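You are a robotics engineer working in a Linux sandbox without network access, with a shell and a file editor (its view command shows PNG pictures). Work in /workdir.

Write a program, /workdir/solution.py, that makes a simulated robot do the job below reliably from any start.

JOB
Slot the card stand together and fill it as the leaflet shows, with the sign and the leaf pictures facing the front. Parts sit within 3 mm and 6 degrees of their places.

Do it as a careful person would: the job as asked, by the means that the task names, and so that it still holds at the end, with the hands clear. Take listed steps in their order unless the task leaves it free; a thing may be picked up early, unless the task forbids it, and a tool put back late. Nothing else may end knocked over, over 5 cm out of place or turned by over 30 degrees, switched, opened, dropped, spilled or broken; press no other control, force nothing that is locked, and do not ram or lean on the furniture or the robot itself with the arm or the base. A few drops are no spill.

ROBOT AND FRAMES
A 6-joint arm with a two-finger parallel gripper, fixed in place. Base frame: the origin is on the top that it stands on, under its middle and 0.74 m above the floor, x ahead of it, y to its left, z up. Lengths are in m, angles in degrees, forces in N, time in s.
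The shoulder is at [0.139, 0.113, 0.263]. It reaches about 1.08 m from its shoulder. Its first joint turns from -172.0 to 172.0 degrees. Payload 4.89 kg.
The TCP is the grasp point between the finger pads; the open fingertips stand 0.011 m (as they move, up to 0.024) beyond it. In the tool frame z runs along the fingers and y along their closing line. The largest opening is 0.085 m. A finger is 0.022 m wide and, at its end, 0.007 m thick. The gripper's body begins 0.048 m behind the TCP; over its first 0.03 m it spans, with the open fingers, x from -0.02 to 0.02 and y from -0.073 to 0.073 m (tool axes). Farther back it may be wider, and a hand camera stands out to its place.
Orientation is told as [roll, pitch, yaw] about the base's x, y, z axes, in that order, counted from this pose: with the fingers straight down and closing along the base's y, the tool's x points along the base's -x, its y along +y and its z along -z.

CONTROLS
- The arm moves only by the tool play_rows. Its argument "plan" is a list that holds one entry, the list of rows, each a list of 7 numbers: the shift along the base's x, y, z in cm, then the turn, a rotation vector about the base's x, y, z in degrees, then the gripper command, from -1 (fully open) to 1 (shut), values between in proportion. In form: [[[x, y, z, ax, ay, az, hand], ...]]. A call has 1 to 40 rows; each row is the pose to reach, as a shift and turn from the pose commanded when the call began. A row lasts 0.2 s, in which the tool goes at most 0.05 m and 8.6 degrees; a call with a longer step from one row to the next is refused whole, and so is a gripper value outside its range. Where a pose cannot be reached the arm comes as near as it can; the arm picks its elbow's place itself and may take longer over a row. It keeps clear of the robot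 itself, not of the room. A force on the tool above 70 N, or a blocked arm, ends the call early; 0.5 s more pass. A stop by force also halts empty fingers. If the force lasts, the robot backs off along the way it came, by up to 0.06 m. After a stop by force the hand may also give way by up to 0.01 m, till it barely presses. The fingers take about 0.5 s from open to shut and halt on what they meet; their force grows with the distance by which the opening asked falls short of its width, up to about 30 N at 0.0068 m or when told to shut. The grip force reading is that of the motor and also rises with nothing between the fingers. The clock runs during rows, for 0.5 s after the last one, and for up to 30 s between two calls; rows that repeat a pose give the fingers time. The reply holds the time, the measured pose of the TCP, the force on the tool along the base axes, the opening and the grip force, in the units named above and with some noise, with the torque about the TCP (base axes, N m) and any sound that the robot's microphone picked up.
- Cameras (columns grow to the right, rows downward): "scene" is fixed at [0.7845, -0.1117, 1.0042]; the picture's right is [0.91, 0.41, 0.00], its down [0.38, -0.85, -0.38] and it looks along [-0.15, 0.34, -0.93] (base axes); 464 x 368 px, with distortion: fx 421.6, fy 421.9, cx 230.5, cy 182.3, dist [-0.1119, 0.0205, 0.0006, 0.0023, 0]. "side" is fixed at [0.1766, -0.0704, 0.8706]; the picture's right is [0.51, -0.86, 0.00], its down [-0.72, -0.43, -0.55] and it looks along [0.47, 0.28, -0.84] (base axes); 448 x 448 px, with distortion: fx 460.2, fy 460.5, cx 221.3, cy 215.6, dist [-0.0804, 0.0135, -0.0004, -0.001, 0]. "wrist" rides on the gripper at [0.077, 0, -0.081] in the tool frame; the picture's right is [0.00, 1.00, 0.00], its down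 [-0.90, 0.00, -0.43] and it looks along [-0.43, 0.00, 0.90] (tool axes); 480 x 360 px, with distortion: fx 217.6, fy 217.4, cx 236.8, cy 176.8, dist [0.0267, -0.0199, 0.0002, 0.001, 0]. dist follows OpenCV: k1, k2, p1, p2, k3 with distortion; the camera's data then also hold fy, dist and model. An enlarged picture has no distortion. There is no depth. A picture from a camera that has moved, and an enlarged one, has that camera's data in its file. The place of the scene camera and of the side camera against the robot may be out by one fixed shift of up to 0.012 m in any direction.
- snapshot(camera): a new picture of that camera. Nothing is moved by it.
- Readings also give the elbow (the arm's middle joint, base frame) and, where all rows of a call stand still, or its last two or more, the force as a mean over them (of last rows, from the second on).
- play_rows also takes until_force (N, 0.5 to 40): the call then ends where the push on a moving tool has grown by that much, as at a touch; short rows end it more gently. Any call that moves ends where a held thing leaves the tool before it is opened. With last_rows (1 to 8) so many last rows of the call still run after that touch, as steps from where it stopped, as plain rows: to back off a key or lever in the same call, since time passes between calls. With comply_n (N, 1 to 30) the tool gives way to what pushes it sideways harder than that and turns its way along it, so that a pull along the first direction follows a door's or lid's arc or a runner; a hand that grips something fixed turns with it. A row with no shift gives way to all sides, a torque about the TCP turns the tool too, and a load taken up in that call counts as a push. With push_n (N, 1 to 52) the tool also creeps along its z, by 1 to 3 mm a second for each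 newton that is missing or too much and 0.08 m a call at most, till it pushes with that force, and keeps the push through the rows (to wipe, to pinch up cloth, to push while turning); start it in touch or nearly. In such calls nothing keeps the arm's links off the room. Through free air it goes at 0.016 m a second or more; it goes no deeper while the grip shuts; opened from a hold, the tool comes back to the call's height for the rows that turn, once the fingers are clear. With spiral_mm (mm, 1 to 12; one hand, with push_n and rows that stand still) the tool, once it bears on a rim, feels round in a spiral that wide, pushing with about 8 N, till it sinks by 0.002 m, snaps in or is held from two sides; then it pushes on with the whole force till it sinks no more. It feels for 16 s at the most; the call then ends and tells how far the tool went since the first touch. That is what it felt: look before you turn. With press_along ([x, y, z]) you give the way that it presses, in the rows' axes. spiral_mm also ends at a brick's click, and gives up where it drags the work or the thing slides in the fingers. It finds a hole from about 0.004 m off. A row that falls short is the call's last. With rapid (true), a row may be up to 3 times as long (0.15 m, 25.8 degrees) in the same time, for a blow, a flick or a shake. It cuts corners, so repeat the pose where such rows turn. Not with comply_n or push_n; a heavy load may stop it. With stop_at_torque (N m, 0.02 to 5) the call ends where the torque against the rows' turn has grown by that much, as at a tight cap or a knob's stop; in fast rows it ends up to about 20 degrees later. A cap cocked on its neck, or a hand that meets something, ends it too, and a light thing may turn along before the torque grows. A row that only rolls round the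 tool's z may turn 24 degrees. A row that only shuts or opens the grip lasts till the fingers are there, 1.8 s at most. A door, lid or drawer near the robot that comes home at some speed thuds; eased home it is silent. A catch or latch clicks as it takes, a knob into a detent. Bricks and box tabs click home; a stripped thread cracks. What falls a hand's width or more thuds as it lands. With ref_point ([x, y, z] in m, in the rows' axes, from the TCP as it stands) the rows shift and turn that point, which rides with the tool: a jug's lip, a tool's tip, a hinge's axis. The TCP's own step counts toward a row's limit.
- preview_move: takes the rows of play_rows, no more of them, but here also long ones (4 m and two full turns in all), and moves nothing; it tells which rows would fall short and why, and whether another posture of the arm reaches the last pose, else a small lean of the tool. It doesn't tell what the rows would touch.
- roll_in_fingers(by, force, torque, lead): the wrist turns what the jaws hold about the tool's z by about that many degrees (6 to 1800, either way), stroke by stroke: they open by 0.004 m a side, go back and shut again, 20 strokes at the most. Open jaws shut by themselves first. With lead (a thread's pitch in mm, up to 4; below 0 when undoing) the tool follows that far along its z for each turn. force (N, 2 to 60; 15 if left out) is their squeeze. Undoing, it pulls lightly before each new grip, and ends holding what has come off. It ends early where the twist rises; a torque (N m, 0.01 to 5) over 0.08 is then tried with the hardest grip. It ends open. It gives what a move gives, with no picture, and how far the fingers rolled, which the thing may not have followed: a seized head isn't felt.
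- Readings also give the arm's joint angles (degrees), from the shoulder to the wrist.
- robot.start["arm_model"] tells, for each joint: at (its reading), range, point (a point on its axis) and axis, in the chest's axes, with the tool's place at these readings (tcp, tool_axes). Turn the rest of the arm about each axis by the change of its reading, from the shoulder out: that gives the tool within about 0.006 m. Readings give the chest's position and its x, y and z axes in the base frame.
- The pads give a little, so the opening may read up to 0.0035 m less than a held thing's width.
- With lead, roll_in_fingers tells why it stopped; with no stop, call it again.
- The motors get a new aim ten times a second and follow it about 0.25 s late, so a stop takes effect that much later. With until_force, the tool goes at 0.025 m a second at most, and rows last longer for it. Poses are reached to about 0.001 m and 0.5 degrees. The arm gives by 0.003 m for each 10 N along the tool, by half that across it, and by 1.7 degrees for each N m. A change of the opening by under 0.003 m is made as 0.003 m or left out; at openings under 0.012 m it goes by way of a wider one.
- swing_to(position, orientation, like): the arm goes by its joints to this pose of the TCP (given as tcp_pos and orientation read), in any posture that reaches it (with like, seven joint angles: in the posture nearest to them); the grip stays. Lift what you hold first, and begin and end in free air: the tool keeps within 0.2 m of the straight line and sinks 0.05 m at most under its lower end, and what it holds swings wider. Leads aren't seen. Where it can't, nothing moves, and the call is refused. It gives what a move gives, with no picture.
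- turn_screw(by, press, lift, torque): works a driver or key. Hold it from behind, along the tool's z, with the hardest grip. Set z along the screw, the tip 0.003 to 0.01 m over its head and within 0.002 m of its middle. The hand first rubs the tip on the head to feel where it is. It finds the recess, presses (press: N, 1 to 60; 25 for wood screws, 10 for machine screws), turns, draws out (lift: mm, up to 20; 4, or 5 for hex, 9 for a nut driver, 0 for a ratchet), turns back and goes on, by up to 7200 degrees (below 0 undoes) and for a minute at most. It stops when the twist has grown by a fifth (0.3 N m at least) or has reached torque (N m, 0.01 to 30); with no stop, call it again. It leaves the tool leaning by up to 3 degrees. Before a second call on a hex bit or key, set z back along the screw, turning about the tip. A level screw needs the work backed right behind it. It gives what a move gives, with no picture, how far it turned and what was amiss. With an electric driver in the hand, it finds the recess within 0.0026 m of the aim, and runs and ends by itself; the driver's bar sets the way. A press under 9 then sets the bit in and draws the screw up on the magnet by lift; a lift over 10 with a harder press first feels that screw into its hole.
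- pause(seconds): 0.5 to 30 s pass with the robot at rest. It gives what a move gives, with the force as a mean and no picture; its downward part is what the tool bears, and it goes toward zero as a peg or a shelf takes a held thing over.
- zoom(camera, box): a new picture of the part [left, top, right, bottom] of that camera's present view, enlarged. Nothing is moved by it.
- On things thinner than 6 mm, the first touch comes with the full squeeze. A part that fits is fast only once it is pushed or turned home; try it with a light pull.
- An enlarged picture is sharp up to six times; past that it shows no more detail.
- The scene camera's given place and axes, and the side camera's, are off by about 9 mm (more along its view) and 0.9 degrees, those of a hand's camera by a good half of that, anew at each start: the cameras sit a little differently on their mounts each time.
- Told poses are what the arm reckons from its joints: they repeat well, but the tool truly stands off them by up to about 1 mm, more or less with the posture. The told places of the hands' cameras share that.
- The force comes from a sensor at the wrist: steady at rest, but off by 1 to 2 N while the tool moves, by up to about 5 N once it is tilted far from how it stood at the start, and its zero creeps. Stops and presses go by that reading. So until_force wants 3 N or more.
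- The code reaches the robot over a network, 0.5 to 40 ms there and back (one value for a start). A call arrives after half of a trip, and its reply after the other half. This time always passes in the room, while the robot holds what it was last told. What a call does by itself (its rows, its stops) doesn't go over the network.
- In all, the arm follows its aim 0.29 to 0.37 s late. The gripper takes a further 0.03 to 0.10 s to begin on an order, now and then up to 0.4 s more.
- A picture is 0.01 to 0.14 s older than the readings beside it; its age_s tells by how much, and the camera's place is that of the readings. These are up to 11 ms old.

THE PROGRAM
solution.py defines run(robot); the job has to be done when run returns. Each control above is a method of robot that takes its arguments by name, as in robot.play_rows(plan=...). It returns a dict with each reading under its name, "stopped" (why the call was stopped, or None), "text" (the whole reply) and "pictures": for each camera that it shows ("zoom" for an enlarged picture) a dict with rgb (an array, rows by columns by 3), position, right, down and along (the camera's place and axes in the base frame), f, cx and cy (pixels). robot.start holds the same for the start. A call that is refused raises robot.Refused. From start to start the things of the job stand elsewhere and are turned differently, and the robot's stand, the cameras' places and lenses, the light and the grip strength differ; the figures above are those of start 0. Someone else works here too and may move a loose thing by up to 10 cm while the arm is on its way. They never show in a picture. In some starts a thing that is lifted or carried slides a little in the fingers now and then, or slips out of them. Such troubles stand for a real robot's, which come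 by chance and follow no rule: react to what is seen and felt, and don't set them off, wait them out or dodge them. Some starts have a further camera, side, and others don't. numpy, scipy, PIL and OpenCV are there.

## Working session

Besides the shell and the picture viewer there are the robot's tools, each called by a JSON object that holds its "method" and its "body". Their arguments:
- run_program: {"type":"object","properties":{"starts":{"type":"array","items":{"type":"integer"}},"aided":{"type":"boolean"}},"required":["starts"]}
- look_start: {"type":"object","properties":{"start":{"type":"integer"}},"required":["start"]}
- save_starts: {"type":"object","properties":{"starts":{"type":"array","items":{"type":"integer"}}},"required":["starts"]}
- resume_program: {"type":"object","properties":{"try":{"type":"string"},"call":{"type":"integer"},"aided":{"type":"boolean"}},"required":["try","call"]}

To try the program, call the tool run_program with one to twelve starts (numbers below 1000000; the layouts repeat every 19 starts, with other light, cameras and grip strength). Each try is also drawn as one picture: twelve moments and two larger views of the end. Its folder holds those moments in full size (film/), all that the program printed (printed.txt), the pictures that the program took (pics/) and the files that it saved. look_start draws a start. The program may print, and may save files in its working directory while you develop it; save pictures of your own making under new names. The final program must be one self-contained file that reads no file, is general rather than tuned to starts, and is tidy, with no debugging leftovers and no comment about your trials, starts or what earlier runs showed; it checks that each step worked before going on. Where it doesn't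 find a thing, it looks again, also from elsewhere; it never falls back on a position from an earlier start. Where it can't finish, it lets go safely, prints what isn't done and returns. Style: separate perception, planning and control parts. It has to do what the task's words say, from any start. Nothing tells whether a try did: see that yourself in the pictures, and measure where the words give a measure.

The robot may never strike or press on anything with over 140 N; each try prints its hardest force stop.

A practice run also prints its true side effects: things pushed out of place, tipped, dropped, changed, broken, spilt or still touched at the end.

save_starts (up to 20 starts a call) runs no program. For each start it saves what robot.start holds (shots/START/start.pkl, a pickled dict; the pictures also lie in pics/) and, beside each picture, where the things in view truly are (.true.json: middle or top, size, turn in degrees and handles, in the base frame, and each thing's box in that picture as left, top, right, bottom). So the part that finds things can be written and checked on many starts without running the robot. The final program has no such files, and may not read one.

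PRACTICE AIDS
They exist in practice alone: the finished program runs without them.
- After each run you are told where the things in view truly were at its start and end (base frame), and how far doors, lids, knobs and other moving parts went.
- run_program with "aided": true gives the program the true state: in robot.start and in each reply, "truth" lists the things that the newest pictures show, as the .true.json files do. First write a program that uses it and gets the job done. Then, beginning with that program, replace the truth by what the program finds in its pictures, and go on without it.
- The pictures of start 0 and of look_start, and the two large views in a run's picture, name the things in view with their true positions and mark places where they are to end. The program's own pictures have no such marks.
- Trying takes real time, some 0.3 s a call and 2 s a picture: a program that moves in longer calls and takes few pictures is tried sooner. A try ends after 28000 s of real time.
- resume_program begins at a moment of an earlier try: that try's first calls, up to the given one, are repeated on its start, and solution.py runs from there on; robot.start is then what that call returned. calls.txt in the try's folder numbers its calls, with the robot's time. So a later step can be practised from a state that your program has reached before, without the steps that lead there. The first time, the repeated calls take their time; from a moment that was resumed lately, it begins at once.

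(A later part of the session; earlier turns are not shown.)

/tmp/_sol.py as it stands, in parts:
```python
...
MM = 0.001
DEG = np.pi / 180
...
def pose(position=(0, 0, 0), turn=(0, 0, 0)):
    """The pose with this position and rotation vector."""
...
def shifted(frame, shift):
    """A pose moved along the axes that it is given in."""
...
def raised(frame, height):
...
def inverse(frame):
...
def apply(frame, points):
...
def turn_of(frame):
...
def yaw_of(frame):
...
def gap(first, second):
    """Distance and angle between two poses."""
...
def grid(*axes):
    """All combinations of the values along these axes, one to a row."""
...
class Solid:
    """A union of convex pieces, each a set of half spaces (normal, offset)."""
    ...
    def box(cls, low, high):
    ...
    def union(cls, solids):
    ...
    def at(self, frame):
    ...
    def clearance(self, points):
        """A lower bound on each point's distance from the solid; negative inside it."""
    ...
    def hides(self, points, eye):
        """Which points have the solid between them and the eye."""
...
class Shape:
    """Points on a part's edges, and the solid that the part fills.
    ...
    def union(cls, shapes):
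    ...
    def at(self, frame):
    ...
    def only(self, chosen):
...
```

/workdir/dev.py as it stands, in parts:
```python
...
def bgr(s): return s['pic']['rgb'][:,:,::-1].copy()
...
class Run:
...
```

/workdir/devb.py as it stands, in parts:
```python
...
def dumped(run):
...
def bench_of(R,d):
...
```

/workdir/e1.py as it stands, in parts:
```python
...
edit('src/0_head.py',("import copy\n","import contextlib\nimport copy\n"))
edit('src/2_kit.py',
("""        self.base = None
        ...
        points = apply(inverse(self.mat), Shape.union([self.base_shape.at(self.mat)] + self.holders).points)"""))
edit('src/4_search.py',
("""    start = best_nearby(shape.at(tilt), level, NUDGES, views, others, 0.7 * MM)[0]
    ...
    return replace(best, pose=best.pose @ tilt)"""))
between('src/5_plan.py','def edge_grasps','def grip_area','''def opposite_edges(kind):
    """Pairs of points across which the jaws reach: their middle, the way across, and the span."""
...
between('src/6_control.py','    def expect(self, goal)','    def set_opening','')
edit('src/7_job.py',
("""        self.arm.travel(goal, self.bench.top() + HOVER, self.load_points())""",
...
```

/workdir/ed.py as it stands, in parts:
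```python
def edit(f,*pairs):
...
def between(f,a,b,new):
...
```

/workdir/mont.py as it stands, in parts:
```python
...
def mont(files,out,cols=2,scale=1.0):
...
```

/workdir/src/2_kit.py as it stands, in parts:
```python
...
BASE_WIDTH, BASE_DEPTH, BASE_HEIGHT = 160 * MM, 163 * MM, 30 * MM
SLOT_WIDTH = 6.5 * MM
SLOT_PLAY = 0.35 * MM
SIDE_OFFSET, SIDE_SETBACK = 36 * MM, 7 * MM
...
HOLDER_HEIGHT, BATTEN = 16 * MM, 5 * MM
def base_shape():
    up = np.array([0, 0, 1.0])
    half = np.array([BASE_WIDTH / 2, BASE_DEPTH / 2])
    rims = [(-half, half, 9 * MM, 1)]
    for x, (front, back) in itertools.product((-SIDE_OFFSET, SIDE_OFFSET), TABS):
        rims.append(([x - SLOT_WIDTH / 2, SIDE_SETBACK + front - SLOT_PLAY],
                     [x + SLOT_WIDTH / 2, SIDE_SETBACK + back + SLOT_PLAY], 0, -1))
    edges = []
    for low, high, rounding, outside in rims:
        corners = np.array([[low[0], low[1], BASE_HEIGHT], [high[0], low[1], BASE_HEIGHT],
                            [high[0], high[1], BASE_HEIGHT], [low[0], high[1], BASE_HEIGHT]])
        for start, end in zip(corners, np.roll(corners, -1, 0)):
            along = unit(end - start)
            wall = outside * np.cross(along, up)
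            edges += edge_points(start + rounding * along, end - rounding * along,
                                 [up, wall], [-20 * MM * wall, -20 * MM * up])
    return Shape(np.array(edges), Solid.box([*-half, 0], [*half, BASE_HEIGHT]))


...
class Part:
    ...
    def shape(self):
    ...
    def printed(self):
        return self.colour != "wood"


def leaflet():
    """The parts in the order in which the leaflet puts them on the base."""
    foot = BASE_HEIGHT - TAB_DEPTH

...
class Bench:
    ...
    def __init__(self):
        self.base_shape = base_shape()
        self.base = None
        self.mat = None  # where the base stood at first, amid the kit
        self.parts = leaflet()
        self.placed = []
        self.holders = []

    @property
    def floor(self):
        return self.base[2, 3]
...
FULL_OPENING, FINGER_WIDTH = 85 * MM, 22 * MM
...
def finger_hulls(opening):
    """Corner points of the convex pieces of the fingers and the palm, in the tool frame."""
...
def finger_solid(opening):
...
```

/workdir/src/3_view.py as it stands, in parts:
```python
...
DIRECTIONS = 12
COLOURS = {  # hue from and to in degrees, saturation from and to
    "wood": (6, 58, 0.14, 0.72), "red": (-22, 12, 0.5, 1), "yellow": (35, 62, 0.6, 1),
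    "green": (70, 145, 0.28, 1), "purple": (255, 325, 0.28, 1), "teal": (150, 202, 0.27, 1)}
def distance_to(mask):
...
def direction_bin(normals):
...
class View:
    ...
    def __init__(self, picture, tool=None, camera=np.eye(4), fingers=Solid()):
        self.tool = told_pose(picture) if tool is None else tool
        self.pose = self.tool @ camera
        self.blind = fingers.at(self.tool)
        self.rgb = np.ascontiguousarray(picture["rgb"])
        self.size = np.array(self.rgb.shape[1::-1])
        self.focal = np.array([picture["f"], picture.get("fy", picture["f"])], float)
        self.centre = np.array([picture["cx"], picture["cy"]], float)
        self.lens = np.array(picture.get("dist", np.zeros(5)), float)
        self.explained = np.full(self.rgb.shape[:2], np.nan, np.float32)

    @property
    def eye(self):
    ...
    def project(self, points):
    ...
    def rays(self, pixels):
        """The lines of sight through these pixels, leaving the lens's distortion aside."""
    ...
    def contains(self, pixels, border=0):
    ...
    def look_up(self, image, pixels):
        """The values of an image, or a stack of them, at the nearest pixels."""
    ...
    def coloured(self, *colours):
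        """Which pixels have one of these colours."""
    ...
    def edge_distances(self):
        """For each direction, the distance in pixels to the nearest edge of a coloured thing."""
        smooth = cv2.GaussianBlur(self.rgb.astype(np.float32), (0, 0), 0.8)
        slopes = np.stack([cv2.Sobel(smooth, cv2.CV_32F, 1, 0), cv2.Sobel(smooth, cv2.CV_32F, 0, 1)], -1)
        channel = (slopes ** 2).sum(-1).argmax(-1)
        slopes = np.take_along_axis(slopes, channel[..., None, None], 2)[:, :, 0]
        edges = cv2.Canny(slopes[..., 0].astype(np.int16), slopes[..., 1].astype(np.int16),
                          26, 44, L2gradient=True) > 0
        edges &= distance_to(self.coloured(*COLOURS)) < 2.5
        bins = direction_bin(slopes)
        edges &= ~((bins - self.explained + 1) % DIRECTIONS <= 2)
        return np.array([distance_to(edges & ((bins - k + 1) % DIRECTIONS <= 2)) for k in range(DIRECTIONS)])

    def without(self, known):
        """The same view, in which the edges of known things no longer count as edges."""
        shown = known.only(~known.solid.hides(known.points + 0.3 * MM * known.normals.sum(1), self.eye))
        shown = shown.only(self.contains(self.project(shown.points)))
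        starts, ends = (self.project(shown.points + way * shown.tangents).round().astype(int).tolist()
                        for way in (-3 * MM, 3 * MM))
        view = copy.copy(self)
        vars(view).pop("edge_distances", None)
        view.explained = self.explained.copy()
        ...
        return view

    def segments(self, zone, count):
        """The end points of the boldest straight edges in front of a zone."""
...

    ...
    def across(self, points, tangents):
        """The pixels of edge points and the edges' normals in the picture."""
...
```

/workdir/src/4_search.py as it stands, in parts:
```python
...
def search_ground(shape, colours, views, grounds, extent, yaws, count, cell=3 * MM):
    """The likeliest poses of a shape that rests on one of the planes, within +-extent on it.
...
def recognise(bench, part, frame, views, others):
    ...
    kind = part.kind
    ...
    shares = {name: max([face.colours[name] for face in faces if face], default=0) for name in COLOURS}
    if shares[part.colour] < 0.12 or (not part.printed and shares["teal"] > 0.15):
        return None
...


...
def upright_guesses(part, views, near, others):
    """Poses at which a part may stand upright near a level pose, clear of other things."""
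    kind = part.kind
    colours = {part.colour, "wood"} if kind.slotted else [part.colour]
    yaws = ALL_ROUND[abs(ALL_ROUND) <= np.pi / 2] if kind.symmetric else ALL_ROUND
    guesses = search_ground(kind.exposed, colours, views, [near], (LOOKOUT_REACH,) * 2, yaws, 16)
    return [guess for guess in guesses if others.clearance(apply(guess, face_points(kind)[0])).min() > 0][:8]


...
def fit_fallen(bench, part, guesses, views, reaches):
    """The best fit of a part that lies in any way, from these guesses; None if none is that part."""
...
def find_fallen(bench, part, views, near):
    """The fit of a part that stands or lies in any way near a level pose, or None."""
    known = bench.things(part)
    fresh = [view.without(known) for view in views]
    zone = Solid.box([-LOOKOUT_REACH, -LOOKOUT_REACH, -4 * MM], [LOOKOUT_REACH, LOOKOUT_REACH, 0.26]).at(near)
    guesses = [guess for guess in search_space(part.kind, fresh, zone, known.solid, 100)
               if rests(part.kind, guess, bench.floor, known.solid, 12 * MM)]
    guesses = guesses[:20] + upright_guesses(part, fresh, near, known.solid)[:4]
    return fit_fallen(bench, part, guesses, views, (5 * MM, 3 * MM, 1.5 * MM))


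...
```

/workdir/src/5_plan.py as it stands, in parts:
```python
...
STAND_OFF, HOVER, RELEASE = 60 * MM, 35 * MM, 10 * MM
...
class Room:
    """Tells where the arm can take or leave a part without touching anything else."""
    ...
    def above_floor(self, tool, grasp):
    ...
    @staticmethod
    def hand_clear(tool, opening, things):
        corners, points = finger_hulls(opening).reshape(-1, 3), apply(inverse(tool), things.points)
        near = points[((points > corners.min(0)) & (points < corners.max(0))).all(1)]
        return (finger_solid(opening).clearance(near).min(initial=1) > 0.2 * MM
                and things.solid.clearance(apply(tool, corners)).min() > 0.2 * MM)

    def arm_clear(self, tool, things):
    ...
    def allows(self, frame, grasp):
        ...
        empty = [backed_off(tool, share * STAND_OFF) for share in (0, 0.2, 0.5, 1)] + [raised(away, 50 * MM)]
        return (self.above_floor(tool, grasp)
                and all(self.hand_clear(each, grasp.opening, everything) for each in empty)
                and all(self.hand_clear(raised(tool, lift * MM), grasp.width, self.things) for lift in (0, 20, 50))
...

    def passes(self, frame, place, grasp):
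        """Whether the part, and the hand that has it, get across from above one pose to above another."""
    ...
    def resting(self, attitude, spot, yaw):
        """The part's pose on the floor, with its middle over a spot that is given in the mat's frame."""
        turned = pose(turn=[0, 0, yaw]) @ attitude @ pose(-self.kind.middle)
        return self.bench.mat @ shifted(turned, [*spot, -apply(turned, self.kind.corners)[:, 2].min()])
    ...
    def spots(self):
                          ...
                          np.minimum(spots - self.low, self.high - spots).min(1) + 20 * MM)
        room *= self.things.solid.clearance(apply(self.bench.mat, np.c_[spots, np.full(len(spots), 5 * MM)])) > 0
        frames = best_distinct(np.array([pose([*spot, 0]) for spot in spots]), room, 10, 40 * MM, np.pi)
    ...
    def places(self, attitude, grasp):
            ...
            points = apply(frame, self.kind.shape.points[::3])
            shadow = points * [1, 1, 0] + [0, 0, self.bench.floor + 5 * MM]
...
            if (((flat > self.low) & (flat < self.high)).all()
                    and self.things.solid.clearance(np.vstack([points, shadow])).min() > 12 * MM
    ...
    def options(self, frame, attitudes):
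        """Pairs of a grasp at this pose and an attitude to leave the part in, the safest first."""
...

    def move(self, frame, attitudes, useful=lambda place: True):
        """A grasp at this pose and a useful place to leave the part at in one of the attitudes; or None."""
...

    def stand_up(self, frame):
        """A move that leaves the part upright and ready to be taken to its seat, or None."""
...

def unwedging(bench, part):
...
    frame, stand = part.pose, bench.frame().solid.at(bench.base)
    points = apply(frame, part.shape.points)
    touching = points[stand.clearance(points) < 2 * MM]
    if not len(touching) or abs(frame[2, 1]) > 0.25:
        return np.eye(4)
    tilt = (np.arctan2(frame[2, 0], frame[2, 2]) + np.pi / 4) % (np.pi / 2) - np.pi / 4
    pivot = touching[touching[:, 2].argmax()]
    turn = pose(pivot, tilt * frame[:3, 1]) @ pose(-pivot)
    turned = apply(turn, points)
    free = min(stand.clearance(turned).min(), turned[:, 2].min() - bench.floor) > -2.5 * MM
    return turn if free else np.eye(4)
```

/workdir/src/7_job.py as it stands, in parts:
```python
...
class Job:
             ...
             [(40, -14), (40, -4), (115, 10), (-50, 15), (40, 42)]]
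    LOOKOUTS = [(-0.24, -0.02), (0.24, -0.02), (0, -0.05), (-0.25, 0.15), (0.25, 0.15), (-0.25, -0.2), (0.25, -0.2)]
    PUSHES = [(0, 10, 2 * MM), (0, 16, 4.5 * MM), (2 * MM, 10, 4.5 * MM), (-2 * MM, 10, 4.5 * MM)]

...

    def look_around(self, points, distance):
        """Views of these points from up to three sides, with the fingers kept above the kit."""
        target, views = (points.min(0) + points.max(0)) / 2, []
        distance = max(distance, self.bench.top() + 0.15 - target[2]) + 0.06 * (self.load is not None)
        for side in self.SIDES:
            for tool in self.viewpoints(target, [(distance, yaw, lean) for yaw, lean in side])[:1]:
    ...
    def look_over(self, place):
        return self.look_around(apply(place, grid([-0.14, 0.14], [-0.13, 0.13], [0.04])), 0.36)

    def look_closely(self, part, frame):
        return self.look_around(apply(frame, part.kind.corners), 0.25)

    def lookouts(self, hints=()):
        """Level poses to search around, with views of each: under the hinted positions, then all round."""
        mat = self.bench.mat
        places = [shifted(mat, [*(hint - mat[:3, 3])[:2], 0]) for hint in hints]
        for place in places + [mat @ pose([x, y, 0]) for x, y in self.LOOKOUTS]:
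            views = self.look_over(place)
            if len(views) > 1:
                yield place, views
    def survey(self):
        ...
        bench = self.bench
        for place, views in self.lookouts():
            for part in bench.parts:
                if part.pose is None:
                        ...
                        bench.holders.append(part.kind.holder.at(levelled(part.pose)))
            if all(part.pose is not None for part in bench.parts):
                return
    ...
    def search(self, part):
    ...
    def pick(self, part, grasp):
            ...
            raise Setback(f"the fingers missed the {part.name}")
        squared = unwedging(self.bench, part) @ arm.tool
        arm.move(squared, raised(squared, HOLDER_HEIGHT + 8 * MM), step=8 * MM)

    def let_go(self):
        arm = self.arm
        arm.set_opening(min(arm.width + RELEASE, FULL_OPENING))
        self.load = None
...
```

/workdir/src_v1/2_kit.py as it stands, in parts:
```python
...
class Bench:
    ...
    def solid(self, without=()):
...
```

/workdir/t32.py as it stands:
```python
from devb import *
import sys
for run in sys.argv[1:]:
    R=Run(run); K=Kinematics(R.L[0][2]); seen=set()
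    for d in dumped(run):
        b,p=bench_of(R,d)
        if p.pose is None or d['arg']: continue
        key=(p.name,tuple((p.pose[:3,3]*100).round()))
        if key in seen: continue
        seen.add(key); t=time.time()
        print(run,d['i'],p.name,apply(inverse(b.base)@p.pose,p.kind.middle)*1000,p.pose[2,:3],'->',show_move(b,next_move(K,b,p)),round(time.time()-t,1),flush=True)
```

```bash
cd /workdir; awk '/^\[87\]/,/^\[166\]/' runs/015_start34/trace.txt | cut -c1-200; python - <<'EOF'
from devb import *
R=Run('015_start34')
for i in list(range(88,104))+list(range(124,137)):
    n,k,r=R.L[i]
    if 'tcp_pos' in r: print(i,n,len(k['plan'][0]),r['tcp_pos'],r['orientation'],r['force'],r['moment'],r['width'],(r['stopped'] or '')[:30])
    else: print(i,n,[(t['centre'],t['yaw'],t['tilt']) for t in r['truth'] if 'side' in t['name'] and t['centre'][0]<.7])
EOF
```

```text
[87]    refit_fallen left stepped side 0.86/676/17 c=[608.62 213.16  29.73] up=[-0. -1.  0.] yaw=89 1s
[87]   MOVE ('left stepped side', 'edges', 63, 'slants', 15, 75, 'area', 47, 'c=[-155.36   81.33   66.27] up=[0. 0. 1.] yaw=30') 2s
[87] == left stepped side [ 34. -18.  74.] 75
[89]     fit pick 0.79/235/13 
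[94]   picked w 0.0627 [ 0.37 -0.03  0.84 -0.09  0.03 -0.04]
[97]   held 0.87/317/17 2 [ 1.23  6.53 -0.25  4.33 -0.42  0.17]
[100]   let go 0.0627 c=[610.17 298.58  75.82] up=[-0.  0.  1.] yaw=29 [1.2, -0.5, -0.2]
[108]    refit_fallen left stepped side None  1s
[108] install RAISED Setback("the left stepped side didn't stay as it was set down")
[114]    find_fallen left stepped side 0.81/499/13 c=[634.31 246.44  41.94] up=[0.07 0.96 0.28] yaw=29 8s
[120]    refit_fallen left stepped side 0.89/685/16 c=[634.38 246.38  39.08] up=[0.08 0.97 0.22] yaw=29 1s
[120]   MOVE ('left stepped side', 'edges', 63, 'slants', 47, 30, 'area', 68, 'c=[-155.36   81.33   66.27] up=[0. 0. 1.] yaw=150') 2s
[120] == left stepped side [34. 13. 85.] 30
[122]     fit pick 0.87/283/15 
[127]   picked w 0.0627 [ 0.04  0.61 -0.28 -0.05  0.41 -0.28]
[130]   held 0.88/298/14 2 [ 0.17  0.62 -0.65  0.66 -0.05  0.02]
[133]   let go 0.0627 c=[610.52 298.47  75.23] up=[-0. -0.  1.] yaw=148 [0.5, -0.2, -0.2]
[141]    refit_fallen left stepped side 0.98/800/24 c=[610.57 298.22  74.98] up=[-0. -0.  1.] yaw=148 1s
[141] == left stepped side [10.  0. 82.] 0
[143]     fit pick 0.97/122/22 
[148]   picked w 0.0061 [-1.28 -0.01 -0.06 -0.31  0.16 -0.14]
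[150]   stand 0 0.96/350/24 [ 0.56 -0.96 -0.07  0.03 -0.13 -0.27]
[153]   held 0.83/92/15 2 [ 1.79  0.68  0.29 -0.01 -1.47 -0.18]
[154]   stand 0 0.99/268/25 [-0.32 -0.43  0.04 -0.06 -0.11 -0.01]
[165] insert RAISED Setback("the left stepped side didn't go in")
[165] install RAISED Setback("the left stepped side didn't go in")
[167]   stand 0 0.94/336/23 [ 0.46  0.57 -0.    0.05 -0.14  0.03]
[170]   held 0.89/100/16 2 [ 0.86  0.03 -0.16 -0.01 -0.78 -0.02]
[171]   stand 0 0.98/266/25 [-0.35 -0.32 -0.06  0.   -0.11 -0.02]
[176]   insert 5 [-0.32  0.06  0.96  0.18 -0.44  0.07] [-0.3, 0.6, 0.9]
[176]   let go 0.0061 c=[728.44 219.45  93.99] up=[0.01 0.   1.  ] yaw=88 [-0.3, 0.6, 0.9]
[179]     fit seems_seated 0.93/115/22 [-1.13 -0.78  0.55 -0.23 -0.02 -0.02]
[179]     fit seems_seated 0.87/180/18 [-2.28 -0.83 -2.86 -0.38 -0.23 -0.19]
[179]     fit seems_seated 0.75/150/12 [-2.59 -0.67 -1.21 -0.36 -0.21 -0.24]
[179]   seated True 1
[179] == sign rail [ 0.  0. 64.] 0
[181]     fit pick 1.00/40/16 
[186]   picked w 0.0061 [-0.12  0.52 -0.03 -0.04 -0.15  0.08]
[188]   stand 0 0.97/503/24 [ 1.16 -0.44  0.02 -0.32 -0.06 -0.01]
[190]   held 1.00/21/12 1 [-0.36  0.77  1.42 -0.   -0.34 -0.15]
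[191]   stand 0 0.98/500/24 [-0.78  0.19  0.05 -0.34 -0.    0.04]
[197]   insert 6 [ 0.28  0.36  2.37  0.   -0.16  0.2 ] [-0.1, 0.0, 1.6]
[197]   let go 0.0061 c=[763.25 166.28  71.48] up=[ 0. -0.  1.] yaw=-2 [-0.1, 0.0, 1.6]
[200]     fit seems_seated 1.00/40/16 [ 0.68 -0.2  -0.    0.06 -0.12 -0.02]
[200]     fit seems_seated 0.96/38/15 [ 0.33  0.06 -0.09  0.01 -0.23 -0.03]
[200]     fit seems_seated 0.96/42/16 [-0.02  0.46  1.37  0.03 -0.41 -0.01]
[200]   seated True 1
[200] == plain rail 1 [ 0.  0. 64.] 0
[202]     fit pick 1.00/40/19 
[207]   picked w 0.0061 [-0.61  0.33 -0.02 -0.05 -0.12 -0.07]
[208] DROP plain rail 1 13 19 [639.6 166.4 257.4]
[210] install RAISED Setback('dropped')
[210]   let go 0.0 c=[639.71 166.4  224.01] up=[-0.  0.  1.] yaw=-2 [0.2, -0.1, -0.1]
[218]    find_fallen plain rail 1 0.93/352/19 c=[628.7  165.95  76.44] up=[0.66 0.03 0.75] yaw=-3 5s
[224]    refit_fallen plain rail 1 0.99/361/25 c=[628.22 166.22  75.97] up=[0.66 0.03 0.75] yaw=-3 1s
[224] == plain rail 1 [ 0.  0. 64.] 0
[226]     fit pick 1.00/36/16 
[231]   picked w 0.0061 [-0.37  0.11  0.42 -0.02  0.02 -0.06]
[233]   stand 0 0.93/529/19 [ 4.14 -0.59 -0.12 -0.31 -0.29  1.05]
[235]   held 1.00/18/10 1 [ 1.85  0.73  1.28  0.   -2.28 -0.16]
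[236]   stand 0 0.91/510/19 [-0.36  0.26  0.3  -0.37 -0.23 -0.01]
[242]   insert 6 [ 0.79  0.61  2.19  0.2  -0.23  0.04] [-0.4, -0.2, 1.5]
[242]   let go 0.0061 c=[768.64 191.94  91.48] up=[0. 0. 1.] yaw=-1 [-0.4, -0.2, 1.5]
[245]     fit seems_seated 0.98/39/15 [ 0.37  0.23 -0.05  0.   -0.2   0.05]
[245]     fit seems_seated 1.00/40/15 [ 0.14  0.48 -0.13 -0.04 -0.29  0.03]
[245]     fit seems_seated 0.98/39/13 [-0.09  0.74 -0.19 -0.06 -0.35  0.03]
[245]   seated True 1
[245] == plain rail 2 [ 0.  0. 64.] 0
[247]     fit pick 1.00/40/18 
[252]   picked w 0.0061 [-0.64  0.58  0.    0.02 -0.11  0.07]
[254]   stand 0 0.94/626/22 [ 0.1  -0.39  0.35 -0.21 -0.17  0.05]
[256]   held 0.95/19/11 1 [-0.46  0.87  0.03  0.   -0.29 -0.18]
[257]   stand 0 0.94/612/22 [-0.26  0.04 -0.17 -0.25 -0.16 -0.01]
[263]   insert 6 [ 1.22  0.82  4.44  0.2  -0.12  0.18] [0.2, 0.1, 1.4]
[263]   let go 0.0061 c=[769.29 217.79 113.91] up=[0. 0. 1.] yaw=-0 [0.2, 0.1, 1.4]
[266]     fit seems_seated 0.99/67/14 [ 0.13  0.06  0.09 -0.04 -0.2  -0.02]
[266]     fit seems_seated 0.98/66/13 [-0.2   0.22 -0.42 -0.02 -0.31  0.01]
[266]     fit seems_seated 0.96/64/11 [-0.53  0.37 -0.83 -0.   -0.4   0.04]
[266]   seated True 1
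[266] == plain rail 3 [ 0.  0. 64.] 0
[268]     fit pick 1.00/40/19 
[273]   picked w 0.0061 [-1.    0.79 -0.03 -0.04 -0.13  0.  ]
[275]   stand 0 0.89/612/19 [ 0.33 -0.48  0.15 -0.2  -0.16 -0.03]
[277]   held 0.95/21/12 1 [-0.53  0.73  1.28  0.   -0.24 -0.14]
[278]   stand 0 0.89/586/18 [ 0.1   0.13  0.   -0.19 -0.14  0.  ]
[283]   insert 5 [ 0.82  0.61  1.85  0.1  -0.37  0.24] [0.4, 0.7, 1.0]
[283]   let go 0.0061 c=[769.49 243.29 131.47] up=[0.01 0.   1.  ] yaw=-0 [0.4, 0.7, 1.0]
[286]     fit seems_seated 0.94/37/13 [-0.41  0.42 -0.02  0.02 -0.21  0.09]
[286]     fit seems_seated 0.96/64/13 [-0.74  0.46 -0.36 -0.04 -0.31 -0.01]
[286]     fit seems_seated 0.87/65/10 [-1.08  0.6  -1.24 -0.04 -0.37  0.01]
[286]   seated True 1
[286] == plain rail 4 [ 0.  0. 64.] 0
[288]     fit pick 1.00/40/16 
[293]   picked w 0.0061 [ 0.02  0.38 -0.01 -0.04 -0.11 -0.08]
[294] DROP plain rail 4 5 19 [469.  251.8 231.3]
[296] install RAISED Setback('dropped')
[296]   let go 0.0 c=[468.92 251.63 197.49] up=[ 0.   -0.01  1.  ] yaw=-1 [0.4, -0.5, -0.7]
[304]    find_fallen plain rail 4 0.94/240/19 c=[470.09 250.1   39.67] up=[ 0.01 -0.    1.  ] yaw=-2 6s
[310]    refit_fallen plain rail 4 0.99/251/27 c=[469.83 250.77  38.95] up=[0. 0. 1.] yaw=-2 1s
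[310] == plain rail 4 [ 0.  0. 64.] 0
[312]     fit pick 1.00/40/19 
[317]   picked w 0.0061 [-0.46  0.28  0.05 -0.04  0.    0.05]
[319]   held 0.82/32/13 1 [-0.64  0.68  0.4   0.01  0.22 -0.22]
[320]   stand 0 0.88/611/18 [-0.32  0.01  0.1  -0.11 -0.07 -0.06]
[325]   insert 5 [ 0.16  0.85  0.58  0.21 -0.02  0.13] [0.4, 0.6, 1.0]
[325]   let go 0.0061 c=[769.07 269.49 150.3 ] up=[0. 0. 1.] yaw=-1 [0.4, 0.6, 1.0]
[328]     fit seems_seated 0.96/38/14 [ 0.18  0.34 -0.08 -0.04 -0.21  0.08]
[328]     fit seems_seated 0.96/67/14 [-0.3   0.56  2.02 -0.07 -0.48  0.12]
[328]     fit seems_seated 0.97/69/12 [-0.71  0.67  0.35 -0.03 -0.49  0.08]
[328]   seated True 1
[328] == red card box [-9.  0. 86.] 23
[330]     fit pick 1.00/94/22 
[335]   picked w 0.0147 [ 0.13  0.6  -0.19 -0.24 -0.1  -0.06]
[337]   stand 0 0.89/629/18 [ 0.84  0.61 -1.04  0.   -0.1   0.  ]
[340]   held 0.95/81/20 2 [ 0.45  0.5  -0.16 -0.01 -0.3   0.03]
[341]   stand 0 0.88/621/17 [-0.22  0.    0.15  0.02 -0.11  0.02]
[346]   insert 5 [-0.12  0.17  0.61 -0.1  -0.03  0.02] [0.0, -0.3, 1.8]
[346]   let go 0.0147 c=[768.22 178.61 118.44] up=[ 0. -0.  1.] yaw=-1 [0.0, -0.3, 1.8]
[349]     fit seems_seated 0.93/101/21 [ 0.04 -0.44 -0.37 -0.23 -0.16 -0.24]
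[349]     fit seems_seated 0.92/100/14 [-2.5  -0.29 -2.95 -0.24 -0.   -0.23]
[349]     fit seems_seated 0.78/89/12 [ 0.91 -0.33 -0.22  0.2   0.15 -0.34]
[349]   seated True 1
[349] == yellow card box [33.  0. 85.] 8
[351]     fit pick 1.00/60/15 
[356]   picked w 0.0147 [-0.66  0.39 -0.43  0.01 -0.16  0.02]
[358]   stand 0 0.92/473/20 [-0.17 -0.31 -0.01 -0.11 -0.07  0.06]
[361]   held 0.94/30/13 2 [-0.3   0.71 -0.06  0.01 -0.05 -0.07]
[362]   stand 0 0.90/464/20 [-0.1  -0.23  0.51 -0.09 -0.07 -0.03]
[367]   insert 5 [ 0.41 -0.19  0.17 -0.19  0.26  0.1 ] [0.4, -0.2, 0.9]
[367]   let go 0.0147 c=[769.   203.75 138.5 ] up=[-0. -0.  1.] yaw=-1 [0.4, -0.2, 0.9]
[370]     fit seems_seated 1.00/60/15 [ 0.33 -0.34 -0.46  0.11 -0.17 -0.13]
[370]     fit seems_seated 0.79/44/8 [ 0.11  0.2   0.27  0.04 -0.23  0.18]
[370]     fit seems_seated 0.92/53/12 [-0.14  0.84  0.76 -0.03 -0.2  -0.21]
[370]   seated True 1
[370] == green card box [ 0.  0. 84.] 0
[372]     fit pick 1.00/95/24 
[377]   picked w 0.0147 [-0.14 -0.3  -0.1  -0.22 -0.03  0.16]
[380]   held 1.00/75/21 2 [ 0.2   0.38 -0.11 -0.04 -0.33  0.06]
[381]   stand 0 0.86/370/17 [-0.09 -0.22  0.08 -0.11 -0.05  0.07]
[386]   insert 5 [ 1.35 -0.42  0.04 -0.04 -0.45 -0.02] [-0.3, -0.2, 0.9]
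[386]   let go 0.0147 c=[769.65 229.2  158.44] up=[ 0.01 -0.    1.  ] yaw=-1 [-0.3, -0.2, 0.9]
[389]     fit seems_seated 1.00/88/24 [-0.26 -1.11 -0.35 -0.1  -0.12 -0.25]
[389]     fit seems_seated 0.84/74/13 [-1.5  -1.05 -0.01 -0.58 -0.12 -0.63]
[389]     fit seems_seated 0.83/70/15 [-2.93  0.06 -0.67  0.03  0.15 -0.57]
[389]   seated True 1
[389] == purple card box [-24.   0.  86.] 30
[391]     fit pick 0.98/103/23 
[396]   picked w 0.0147 [-0.72  1.02 -0.44  0.03 -0.23 -0.33]
[397] DROP purple card box 11 19 [920.  249.1 318.8]
[398]    SOUND heard thud
[399] install RAISED Setback('dropped')
[399]   let go 0.0 c=[944.23 248.44 271.51] up=[ 0.01 -0.    1.  ] yaw=-1 [0.3, -1.0, -0.6]
[407]    find_fallen purple card box 0.89/269/15 c=[923.2  186.03  23.67] up=[0.   0.98 0.19] yaw=157 6s
[413]    refit_fallen purple card box 0.99/369/23 c=[923.7  186.4   23.79] up=[0.   0.98 0.19] yaw=158 1s
[413]   MOVE ('purple card box', 'edges', 78, 'slants', 19, 75, 'area', 126, 'c=[-117.14 -124.31   53.98] up=[-1.  0.  0.] yaw=179') 2s
[413] == purple card box [ 8. 14. 39.] 90
[415]     fit pick 0.99/121/22 
[420]   picked w 0.0765 [-0.08 -0.9  -0.22  0.01  0.14  0.37]
[424]   held 0.82/86/13 2 [ 0.68 -0.62 -1.09  0.06 -0.12  1.43]
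[427]   let go 0.0765 c=[650.68  87.49  63.55] up=[-1.   -0.01  0.01] yaw=133 [1.5, -1.6, -0.1]
[435]    refit_fallen purple card box 1.00/278/24 c=[651.75  86.5   62.05] up=[-1. -0. -0.] yaw=36 1s
[435]   MOVE ('purple card box', 'faces', 15, 'slants', 45, 45, 'area', 292, 'c=[229.5  -24.83  38.98] up=[0. 0. 1.] yaw=29') 1s
[435] == purple card box [-5.  0. 85.] 45
[437]     fit pick 1.00/56/14 
[442]   picked w 0.0147 [-0.22  0.06  0.19 -0.03  0.03  0.05]
[445]   held 1.00/16/9 1 [-0.99 -0.39 -2.    0.07  1.43 -0.07]
[448]   let go 0.0147 c=[998.33 183.34  47.65] up=[ 0.   -0.01  1.  ] yaw=28 [0.9, -1.3, 0.1]
[457]    refit_fallen purple card box 0.94/415/20 c=[997.94 183.17  47.79] up=[-0.  0. -1.] yaw=-152 1s
[457]   MOVE None 67s
[457] install RAISED Impasse("the hand can't get at the purple card box")
88 play_rows 18 [0.5859, 0.2473, 0.1061] [-0.3, -15.0, -0.8] [0.2, -0.1, -0.2] [0.01, 0.02, 0.03] 0.0749 
89 zoom [([0.609, 0.214, 0.03], 79.0, 90)]
90 play_rows 2 [0.589, 0.2472, 0.0912] [-0.2, -15.0, -0.8] [0.5, 0.0, -0.5] [0.01, 0.05, 0.02] 0.0749 
91 play_rows 11 [0.6003, 0.2479, 0.0475] [-0.2, -15.0, -0.8] [0.0, 0.1, -0.1] [-0.02, -0.01, 0.03] 0.0749 
92 play_rows 2 [0.6002, 0.2479, 0.0475] [0.3, -15.0, -0.9] [0.0, -0.1, -0.3] [0.0, -0.02, 0.04] 0.0749 
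93 play_rows 3 [0.6002, 0.2476, 0.0493] [0.1, -15.0, -0.7] [-0.8, -0.3, 4.6] [-0.03, 0.06, 0.01] 0.0627 
94 play_rows 6 [0.6001, 0.2477, 0.0713] [0.1, -15.0, -0.7] [0.2, 0.0, -1.2] [0.0, -0.01, 0.0] 0.0627 
95 play_rows 32 [0.6502, 0.2972, 0.1171] [1.5, 74.9, -60.2] [0.7, -0.9, -0.9] [0.11, 0.03, -0.03] 0.0627 
96 zoom [([0.611, 0.3, 0.108], -61.0, 5)]
97 zoom [([0.611, 0.3, 0.108], -61.0, 5)]
98 play_rows 2 [0.6499, 0.2963, 0.1198] [-1.7, 70.8, -63.9] [0.7, -0.6, -1.0] [0.13, 0.06, -0.01] 0.0627 
99 play_rows 8 [0.6488, 0.2962, 0.0878] [-0.5, 70.6, -62.1] [0.8, -0.9, -0.9] [0.13, 0.04, -0.02] 0.0627 
100 play_rows 17 [0.6492, 0.2963, 0.0855] [-1.6, 70.7, -63.3] [1.2, -0.5, -0.2] [0.1, 0.08, 0.03] 0.0627 stopped in row 6: the force on
101 play_rows 3 [0.6492, 0.2963, 0.0855] [-1.6, 70.7, -63.3] [0.9, -0.8, -0.5] [0.11, 0.05, 0.0] 0.0736 
102 play_rows 4 [0.6625, 0.2713, 0.1251] [-1.6, 70.7, -63.2] [1.0, -0.7, -1.1] [0.17, 0.09, 0.01] 0.0736 
103 play_rows 32 [0.604, 0.2783, 0.2321] [0.0, -9.9, 73.7] [0.4, -0.1, -0.5] [0.03, 0.04, 0.02] 0.0736 
124 play_rows 11 [0.6697, 0.2497, 0.0587] [6.3, 46.8, -56.1] [1.0, -0.4, -0.7] [0.13, 0.1, 0.05] 0.0736 
125 play_rows 2 [0.6706, 0.249, 0.0589] [5.4, 46.7, -56.3] [1.1, -0.4, -0.5] [0.09, 0.12, 0.06] 0.0736 
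126 play_rows 3 [0.6706, 0.2487, 0.0589] [5.5, 46.8, -56.3] [0.6, -0.3, -0.4] [0.08, 0.08, 0.03] 0.0627 
127 play_rows 6 [0.6705, 0.2489, 0.0829] [5.5, 46.7, -56.2] [0.5, -0.4, -0.9] [0.11, 0.05, -0.01] 0.0627 
128 play_rows 37 [0.5756, 0.3056, 0.1285] [-0.3, -30.0, 58.2] [0.5, -0.2, -0.8] [0.06, 0.03, 0.04] 0.0627 
129 zoom [([0.612, 0.3, 0.109], 59.0, 1)]
130 zoom [([0.612, 0.3, 0.109], 59.0, 1)]
131 play_rows 2 [0.5758, 0.306, 0.1295] [-0.3, -30.0, 58.2] [0.5, -0.4, -0.4] [0.06, 0.05, 0.04] 0.0627 
132 play_rows 8 [0.5752, 0.3052, 0.098] [-0.3, -30.0, 58.2] [0.5, -0.5, -1.1] [0.11, 0.01, 0.05] 0.0627 
133 play_rows 17 [0.5753, 0.3052, 0.0948] [-0.4, -30.0, 58.3] [0.5, -0.2, -0.2] [0.04, -0.03, 0.03] 0.0627 stopped in row 7: the force on
134 play_rows 3 [0.5754, 0.3052, 0.0948] [-0.4, -30.0, 58.3] [0.6, -0.3, -0.7] [0.08, 0.02, 0.06] 0.0723 
135 play_rows 4 [0.5668, 0.2924, 0.1507] [-0.4, -30.0, 58.3] [0.7, -0.3, -0.8] [0.08, 0.03, 0.04] 0.0723 
136 play_rows 13 [0.6047, 0.2782, 0.2317] [0.0, -9.9, 73.9] [0.4, 0.2, -0.5] [-0.01, 0.05, 0.01] 0.0723 
```

```bash
cd /workdir; python - <<'EOF'
from devb import *
R=Run('015_start34')
for i in list(range(250,267)):
    n,k,r=R.L[i]
    if 'tcp_pos' in r: print(i,n,len(k['plan'][0]),k.get('until_force'),r['tcp_pos'],r['orientation'],r['force'],r['width'],(r['stopped'] or '')[:30])
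    else: print(i,n,[(t['centre'],t['yaw'],t['tilt']) for t in r['truth'] if 'rail' in t['name'] and t['centre'][0]>.7 and t['centre'][2]>.1])
mont([bgr(R.S[i]) for i in (190,256,277)],'pics/o.png',3)
EOF
```

```text
250 play_rows 2 None [0.468, 0.1915, 0.073] [0.0, -0.1, -1.8] [0.3, -0.2, 0.3] 0.028 
251 play_rows 3 None [0.468, 0.1915, 0.073] [0.0, -0.1, -1.8] [0.5, -0.1, 0.6] 0.0061 
252 play_rows 6 None [0.4673, 0.1914, 0.0968] [0.0, 0.0, -1.8] [0.4, -0.1, -0.7] 0.0061 
253 play_rows 20 None [0.769, 0.2179, 0.2586] [-0.1, 0.0, -0.8] [0.3, -0.3, -0.4] 0.0061 
254 zoom [([0.77, 0.218, 0.221], -1.0, 0)]
255 play_rows 3 None [0.768, 0.2169, 0.211] [-0.1, 0.0, -0.3] [0.5, -0.3, 0.1] 0.0061 
256 zoom [([0.769, 0.217, 0.173], 0.0, 0)]
257 zoom [([0.769, 0.217, 0.173], 0.0, 0)]
258 play_rows 6 8 [0.7693, 0.2159, 0.1871] [-0.1, -0.1, -0.3] [0.8, -0.2, 0.1] 0.0061 
259 play_rows 2 8 [0.7694, 0.2158, 0.1826] [0.3, 0.7, -0.7] [0.7, -0.2, 0.2] 0.0061 
260 play_rows 2 8 [0.7682, 0.217, 0.1792] [-0.3, 0.1, -0.8] [0.6, -0.4, 0.1] 0.0061 
261 play_rows 2 8 [0.7693, 0.2162, 0.1783] [0.2, 0.6, -0.2] [0.7, 0.3, 0.0] 0.0061 
262 play_rows 18 10 [0.7699, 0.2169, 0.1478] [0.0, 0.0, -0.3] [0.6, 0.8, 1.6] 0.0061 stopped in row 14: the force o
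263 play_rows 8 16 [0.7701, 0.2168, 0.1479] [0.2, 0.2, -0.3] [0.2, 0.1, 1.4] 0.0061 stopped in row 5: the force on
264 play_rows 3 None [0.7693, 0.2157, 0.147] [0.2, 0.2, -0.3] [0.6, -0.1, -0.1] 0.016 
265 play_rows 4 None [0.7695, 0.2156, 0.2071] [0.2, 0.2, -0.3] [0.6, 0.1, -0.2] 0.016 
266 zoom [([0.769, 0.217, 0.11], 0.0, 0)]
```

```bash
cd /workdir; cat > e2.py <<'EOF'
from ed import *
edit('src/2_kit.py',
("SLOT_WIDTH = 6.5 * MM\n","RUNNER_LOW, RUNNER_HIGH = np.array([[60, -76, 0], [72, 76, 18]]) * MM\nSLOT_WIDTH = 6.5 * MM\n"),
("""    return Shape(np.array(edges), Solid.box([*-half, 0], [*half, BASE_HEIGHT]))""",
"""    runners = [Solid.box(RUNNER_LOW * [side, 1, 1], RUNNER_HIGH * [side, 1, 1]) for side in (-1, 1)]
    return Shape(np.array(edges), Solid.union(runners + [Solid.box([*-half, RUNNER_HIGH[2]], [*half, BASE_HEIGHT])]))"""),
("""        return self.colour != "wood"
""","""        return self.colour != "wood"

    @property
    def rim_colours(self):
        return {self.colour, "wood"} if self.kind.slotted else {self.colour}
"""),
("""        self.holders = []

    @property""","""        self.holders = []
        self.first_views = []  # of the kit as it was laid out

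    @property"""))
edit('src/3_view.py',
("""        self.explained = np.full(self.rgb.shape[:2], np.nan, np.float32)
""","""        self.sought = set(COLOURS)  # the colours whose edges count
        self.stale = np.zeros((DIRECTIONS, 1, 1), np.uint8)  # for each direction, where edges don't count
"""),
("""        edges &= distance_to(self.coloured(*COLOURS)) < 2.5
        bins = direction_bin(slopes)
        edges &= ~((bins - self.explained + 1) % DIRECTIONS <= 2)
""","""        bins = direction_bin(slopes)
        edges &= distance_to(self.coloured(*self.sought)) < 2.5
        edges &= np.take_along_axis(self.stale, bins[None], 0)[0] == 0
"""))
between('src/3_view.py','    def without(self','    def segments','''    def without(self, known, earlier=(), sought=COLOURS):
        """The same view without the edges of known things, and those that it showed earlier too."""
        view = copy.copy(self)
        vars(view).pop("edge_distances", None)
        view.sought, view.stale = set(sought), np.zeros((DIRECTIONS, *self.rgb.shape[:2]), np.uint8)
        shown = known.only(~known.solid.hides(known.points + 0.3 * MM * known.normals.sum(1), self.eye))
        shown = shown.only(self.contains(self.project(shown.points)))
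        starts, ends = (self.project(shown.points + way * shown.tangents).round().astype(int).tolist()
                        for way in (-3 * MM, 3 * MM))
        for start, end, direction in zip(starts, ends, direction_bin(self.across(shown.points, shown.tangents)[1])):
            for near in (-1, 0, 1):
                cv2.line(view.stale[(direction + near) % DIRECTIONS], start, end, 1, 3)
        for old in earlier:
            if np.less(gap(old.pose, self.pose), [4 * MM, 2 * DEG]).all():
                sights = self.eye + 0.4 * self.rays(np.indices(self.size).T)
                view.stale |= old.look_up(old.edge_distances, old.project(sights)) < 2
        return view

''')
edit('src/4_search.py',
("""    if shares[part.colour] < 0.12 or (not part.printed and shares["teal"] > 0.15):""",
"""    if shares[part.colour] < (0.12 if part.printed else 0.5) or (not part.printed and shares["teal"] > 0.15):"""),
("""    colours = {part.colour, "wood"} if kind.slotted else [part.colour]
""",""),
("search_ground(kind.exposed, colours, views,","search_ground(kind.exposed, part.rim_colours, views,"),
("""    fresh = [view.without(known) for view in views]
    zone =""","""    fresh = [view.without(known, bench.first_views, part.rim_colours) for view in views]
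    zone ="""),
("""    guesses = guesses[:20] + upright_guesses(part, fresh, near, known.solid)[:4]
    return fit_fallen(bench, part, guesses, views,""","""    upright = upright_guesses(part, [view.without(known) for view in views], near, known.solid)
    return fit_fallen(bench, part, guesses[:20] + upright[:4], views,"""))
edit('src/5_plan.py',
("""    def hand_clear(tool, opening, things):
        corners, points = finger_hulls(opening).reshape(-1, 3), apply(inverse(tool), things.points)
        near = points[((points > corners.min(0)) & (points < corners.max(0))).all(1)]
        return (finger_solid(opening).clearance(near).min(initial=1) > 0.2 * MM
                and things.solid.clearance(apply(tool, corners)).min() > 0.2 * MM)
""","""    def hand_clear(tool, opening, things, margin=0.2 * MM):
        corners, points = finger_hulls(opening).reshape(-1, 3), apply(inverse(tool), things.points)
        near = points[((points > corners.min(0) - margin) & (points < corners.max(0) + margin)).all(1)]
        return (finger_solid(opening).clearance(near).min(initial=1) > margin
                and things.solid.clearance(apply(tool, corners)).min() > margin)
"""),
("""        return (self.above_floor(tool, grasp)
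                and all(""","""        return (self.above_floor(tool, grasp) and self.hand_clear(grasp.tool, grasp.opening, self.kind.shape, 2 * MM)
                and all("""),
("""        turned = pose(turn=[0, 0, yaw]) @ attitude @ pose(-self.kind.middle)""",
"""        turned = pose(turn=[0, 0, yaw]) @ pose(turn=turn_of(attitude)) @ pose(-self.kind.middle)"""),
("""np.c_[spots, np.full(len(spots), 5 * MM)])) > 0""","""np.c_[spots, np.full(len(spots), 12 * MM)])) > 12 * MM"""),
("""            shadow = points * [1, 1, 0] + [0, 0, self.bench.floor + 5 * MM]
            flat = apply(inverse(self.bench.mat), shadow)[:, :2]
""","""            shadow = points * [1, 1, 0] + [0, 0, self.bench.floor + 12 * MM]
            middle = apply(frame, self.kind.middle)
            toppled = middle + np.outer([-1, 1], frame[:3, 1]) * (middle[2] - self.bench.floor)
            flat = apply(inverse(self.bench.mat), np.vstack([points, toppled]))[:, :2]
"""),
)
between('src/5_plan.py','    def move(self, frame, attitudes','    def stand_up','''    def moves(self, frame, attitudes):
        """Pairs of a grasp at this pose and a place to leave the part at, with no place twice."""
        offered = []
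        for grasp, attitude in itertools.islice(self.options(frame, attitudes), 24):
            for place in itertools.islice(self.places(attitude, grasp), 12):
                if not any(np.allclose(place, other) for other in offered) and self.passes(frame, place, grasp):
                    offered.append(place)
                    yield grasp, place

    def move(self, frame, attitudes, useful=lambda place: True):
        return next((move for move in itertools.islice(self.moves(frame, attitudes), 30) if useful(move[1])), None)

''')
between('src/5_plan.py','def unwedging',None,'''def unwedging(bench, part):
    """The turn that squares up a plate which hangs askew on the stand, and would lift the stand along."""
    frame, stand = part.pose, bench.frame().solid.at(bench.base)
    points = apply(frame, part.shape.points)
    touching = points[stand.clearance(points) < 2 * MM]
    if not len(touching) or abs(frame[2, 1]) > 0.25:
        return np.eye(4)
    tilt = (np.arctan2(frame[2, 0], frame[2, 2]) + np.pi / 4) % (np.pi / 2) - np.pi / 4
    pivot = touching[touching[:, 2].argmax()]
    turn = pose(pivot, tilt * frame[:3, 1]) @ pose(-pivot)
    turned = apply(turn, points)
    free = min(stand.clearance(turned).min(), turned[:, 2].min() - bench.floor) > -2.5 * MM
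    return turn if free else np.eye(4)


def way_out(bench, part, tool, width):
    """Waypoints by which the hand that has just closed on a part frees it and lifts it a little."""
    things, turn = bench.things(part), unwedging(bench, part)
    points, tool = apply(turn @ part.pose, part.shape.points[::2]), turn @ tool
    least = min(things.solid.clearance(points).min(), 0) - 1.5 * MM

    def clear(slide):
        path = np.vstack([np.linspace(0, slide, 6), slide + np.outer(np.arange(3, 48, 3) * MM, [0, 0, 1])])
        return (all(things.solid.clearance(points + shift).min() > least for shift in path)
                and (not slide.any() or Room.hand_clear(shifted(tool, slide), width, things)))

    slides = (np.array([distance * np.cos(heading), distance * np.sin(heading), 2 * MM])
              for distance, heading in grid(np.array([8, 15, 25, 40, 60, 90]) * MM, np.arange(0, 360, 22.5) * DEG))
    slid = shifted(tool, next(filter(clear, itertools.chain([np.zeros(3)], slides)), np.zeros(3)))
    return tool, slid, raised(slid, HOLDER_HEIGHT + 8 * MM)
''')
edit('src/7_job.py',
("""        squared = unwedging(self.bench, part) @ arm.tool
        arm.move(squared, raised(squared, HOLDER_HEIGHT + 8 * MM), step=8 * MM)
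""","""        arm.move(*way_out(self.bench, part, arm.tool, grasp.width), step=8 * MM)
"""),
("min(arm.width + RELEASE, FULL_OPENING)","min(max(arm.width, self.grasp.width) + RELEASE, FULL_OPENING)"),
("PUSHES = [(0, 10, 2 * MM), (0, 16, 4.5 * MM), (2 * MM, 10, 4.5 * MM), (-2 * MM, 10, 4.5 * MM)]","PUSHES = [(0, 10, 2 * MM), (0, 16, 6 * MM), (2 * MM, 10, 6 * MM), (-2 * MM, 10, 6 * MM)]"),
("""    LOOKOUTS = [(-0.24, -0.02), (0.24, -0.02), (0, -0.05), (-0.25, 0.15), (0.25, 0.15), (-0.25, -0.2), (0.25, -0.2)]
""","""    OVER_THE_KIT = [(-0.24, -0.02), (0.24, -0.02), (0, -0.05)]
    AROUND_THE_KIT = [(-0.25, 0.15), (0.25, 0.15), (-0.25, -0.2), (0.25, -0.2)]
"""),
("""    def look_around(self, points, distance):
        \"\"\"Views of these points from up to three sides, with the fingers kept above the kit.\"\"\"""",
"""    def look_around(self, points, distance, sides):
        \"\"\"Views of these points from those sides that the arm reaches, with the fingers kept above the kit.\"\"\""""),
("for side in self.SIDES:","for side in sides:"),
("[0.04])), 0.36)","[0.04])), 0.36, self.SIDES)"),
("""        return self.look_around(apply(frame, part.kind.corners), 0.25)
""","""        ahead = (yaw_of(frame @ pose(turn=[0, 0, np.pi / 2])) - yaw_of(self.bench.mat)) / DEG
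        front = [(ahead + aside, lean) for lean in (15, 0) for aside in (0, 30, -30)] if part.printed else []
        return self.look_around(apply(frame, part.kind.corners), 0.25, self.SIDES + [front])
"""),
("""        \"\"\"Level poses to search around, with views of each: under the hinted positions, then all round.\"\"\"
        mat = self.bench.mat
        places = [shifted(mat, [*(hint - mat[:3, 3])[:2], 0]) for hint in hints]
        for place in places + [mat @ pose([x, y, 0]) for x, y in self.LOOKOUTS]:
            views = self.look_over(place)
""","""        \"\"\"Level poses to search around, with views of each; those near the hinted positions first.\"\"\"
        mat = self.bench.mat
        hinted = [apply(inverse(mat), hint)[:2] for hint in hints]
        inner = sorted(self.OVER_THE_KIT, key=lambda spot: sum(np.linalg.norm(spot - hint) for hint in hinted[:1]))
        for spot in inner[:2] + hinted + inner[2:] + self.AROUND_THE_KIT:
            place = mat @ pose([*spot, 0])
            views = self.look_over(place)
"""),
("""        for place, views in self.lookouts():
            for part in bench.parts:""","""        for count, (place, views) in enumerate(self.lookouts(), 1):
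            bench.first_views += views
            for part in bench.parts:"""),
("""            if all(part.pose is not None for part in bench.parts):""","""            if count >= len(self.OVER_THE_KIT) and all(part.pose is not None for part in bench.parts):"""),
)
EOF
python e2.py && ./build.sh rec.py drop.py && cat > t39.py <<'EOF'
from devb import *
import sys
# re-run the fallen search on recorded views
def firsts(R):
    import re
    last=int(re.search(r'\[(\d+)\] ==',R.trace).group(1)); cal=int(re.search(r'\[(\d+)\] calibrate',R.trace).group(1))
    return [R.view(k) for k in R.S if cal<k<=last]
if __name__=='__main__':
  for a in sys.argv[1:]:
    run,idx=a.split(':'); R=Run(run); F=firsts(R)
    for i in map(int,idx.split(',')):
        d=[d for d in dumped(run) if d['i']==i][0]; b,p=bench_of(R,d); b.first_views=F
        views=[R.view(k) for k in R.S if i-5<=k<=i]; t=time.time()
        f=find_fallen(b,p,views,d['arg'][0])
        print(run,i,p.name,apply(inverse(b.mat),d['arg'][0][:3,3]),None if f is None else (round(f.support,2),f.count,apply(f.pose,p.kind.middle)*1000,f.pose[2,:3]),round(time.time()-t),flush=True)
EOF
python t39.py 015_start29:332,356 015_start31:43,67,73 015_start33:43,61,73; python t38.py | tail -3;  python t32.py 015_start34
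```

```text
2093 solution.py
015_start29 332 purple card box [0.   0.04 0.  ] None 5
015_start29 356 purple card box [ 0.   -0.05  0.  ] None 3
015_start31 43 right stepped side [-0.03  0.01  0.  ] None 7
015_start31 67 right stepped side [ 0.24 -0.02  0.  ] None 7
015_start31 73 right stepped side [ 0.   -0.05  0.  ] None 6
015_start33 43 right stepped side [-0.09 -0.01  0.  ] (np.float64(0.77), 407, array([613.64, 204.96,  33.73]), array([-0.02, -0.99,  0.15])) 7
015_start33 61 right stepped side [-0.24 -0.02  0.  ] (np.float64(0.78), 338, array([614.54, 204.81,  32.31]), array([-0.02, -0.99,  0.15])) 8
015_start33 73 right stepped side [ 0.   -0.05  0.  ] (np.float64(0.88), 396, array([614.13, 205.11,  34.22]), array([-0.04, -0.99,  0.14])) 6
[-222.12 -122.63   53.98] -62 24 True 2.2
[-222.12 -122.63   53.98] -32 24 True 2.8
[-222.12 -122.63   53.98] 58 24 True 2.3
015_start34 87 left stepped side [-155.07   -4.24   21.61] [-0. -1.  0.] -> ('left stepped side', 'edges', 63, 30, 60, 25, array([234.58, -23.89,  66.27]), array([0., 0., 1.])) 2.9
015_start34 120 left stepped side [-130.19   29.65   30.96] [0.08 0.97 0.22] -> ('left stepped side', 'edges', 37, 47, 30, 97, array([234.58, -23.89,  66.27]), array([0., 0., 1.])) 2.3
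015_start34 413 purple card box [155.55 -22.52  15.38] [0.   0.98 0.19] -> ('purple card box', 'edges', 78, 19, 75, 126, array([-117.14, -124.31,   53.98]), array([-1.,  0.,  0.])) 2.8
015_start34 435 purple card box [-115.3  -125.37   53.64] [-1. -0. -0.] -> ('purple card box', 'faces', 15, 45, 45, 292, array([229.5 , -24.83,  38.98]), array([0., 0., 1.])) 0.9
015_start34 457 purple card box [229.82 -24.94  39.38] [-0.  0. -1.] -> ('purple card box', 'faces', 15, 45, 45, 292, array([-117.14, -124.31,   53.98]), array([1., 0., 0.])) 6.6
```

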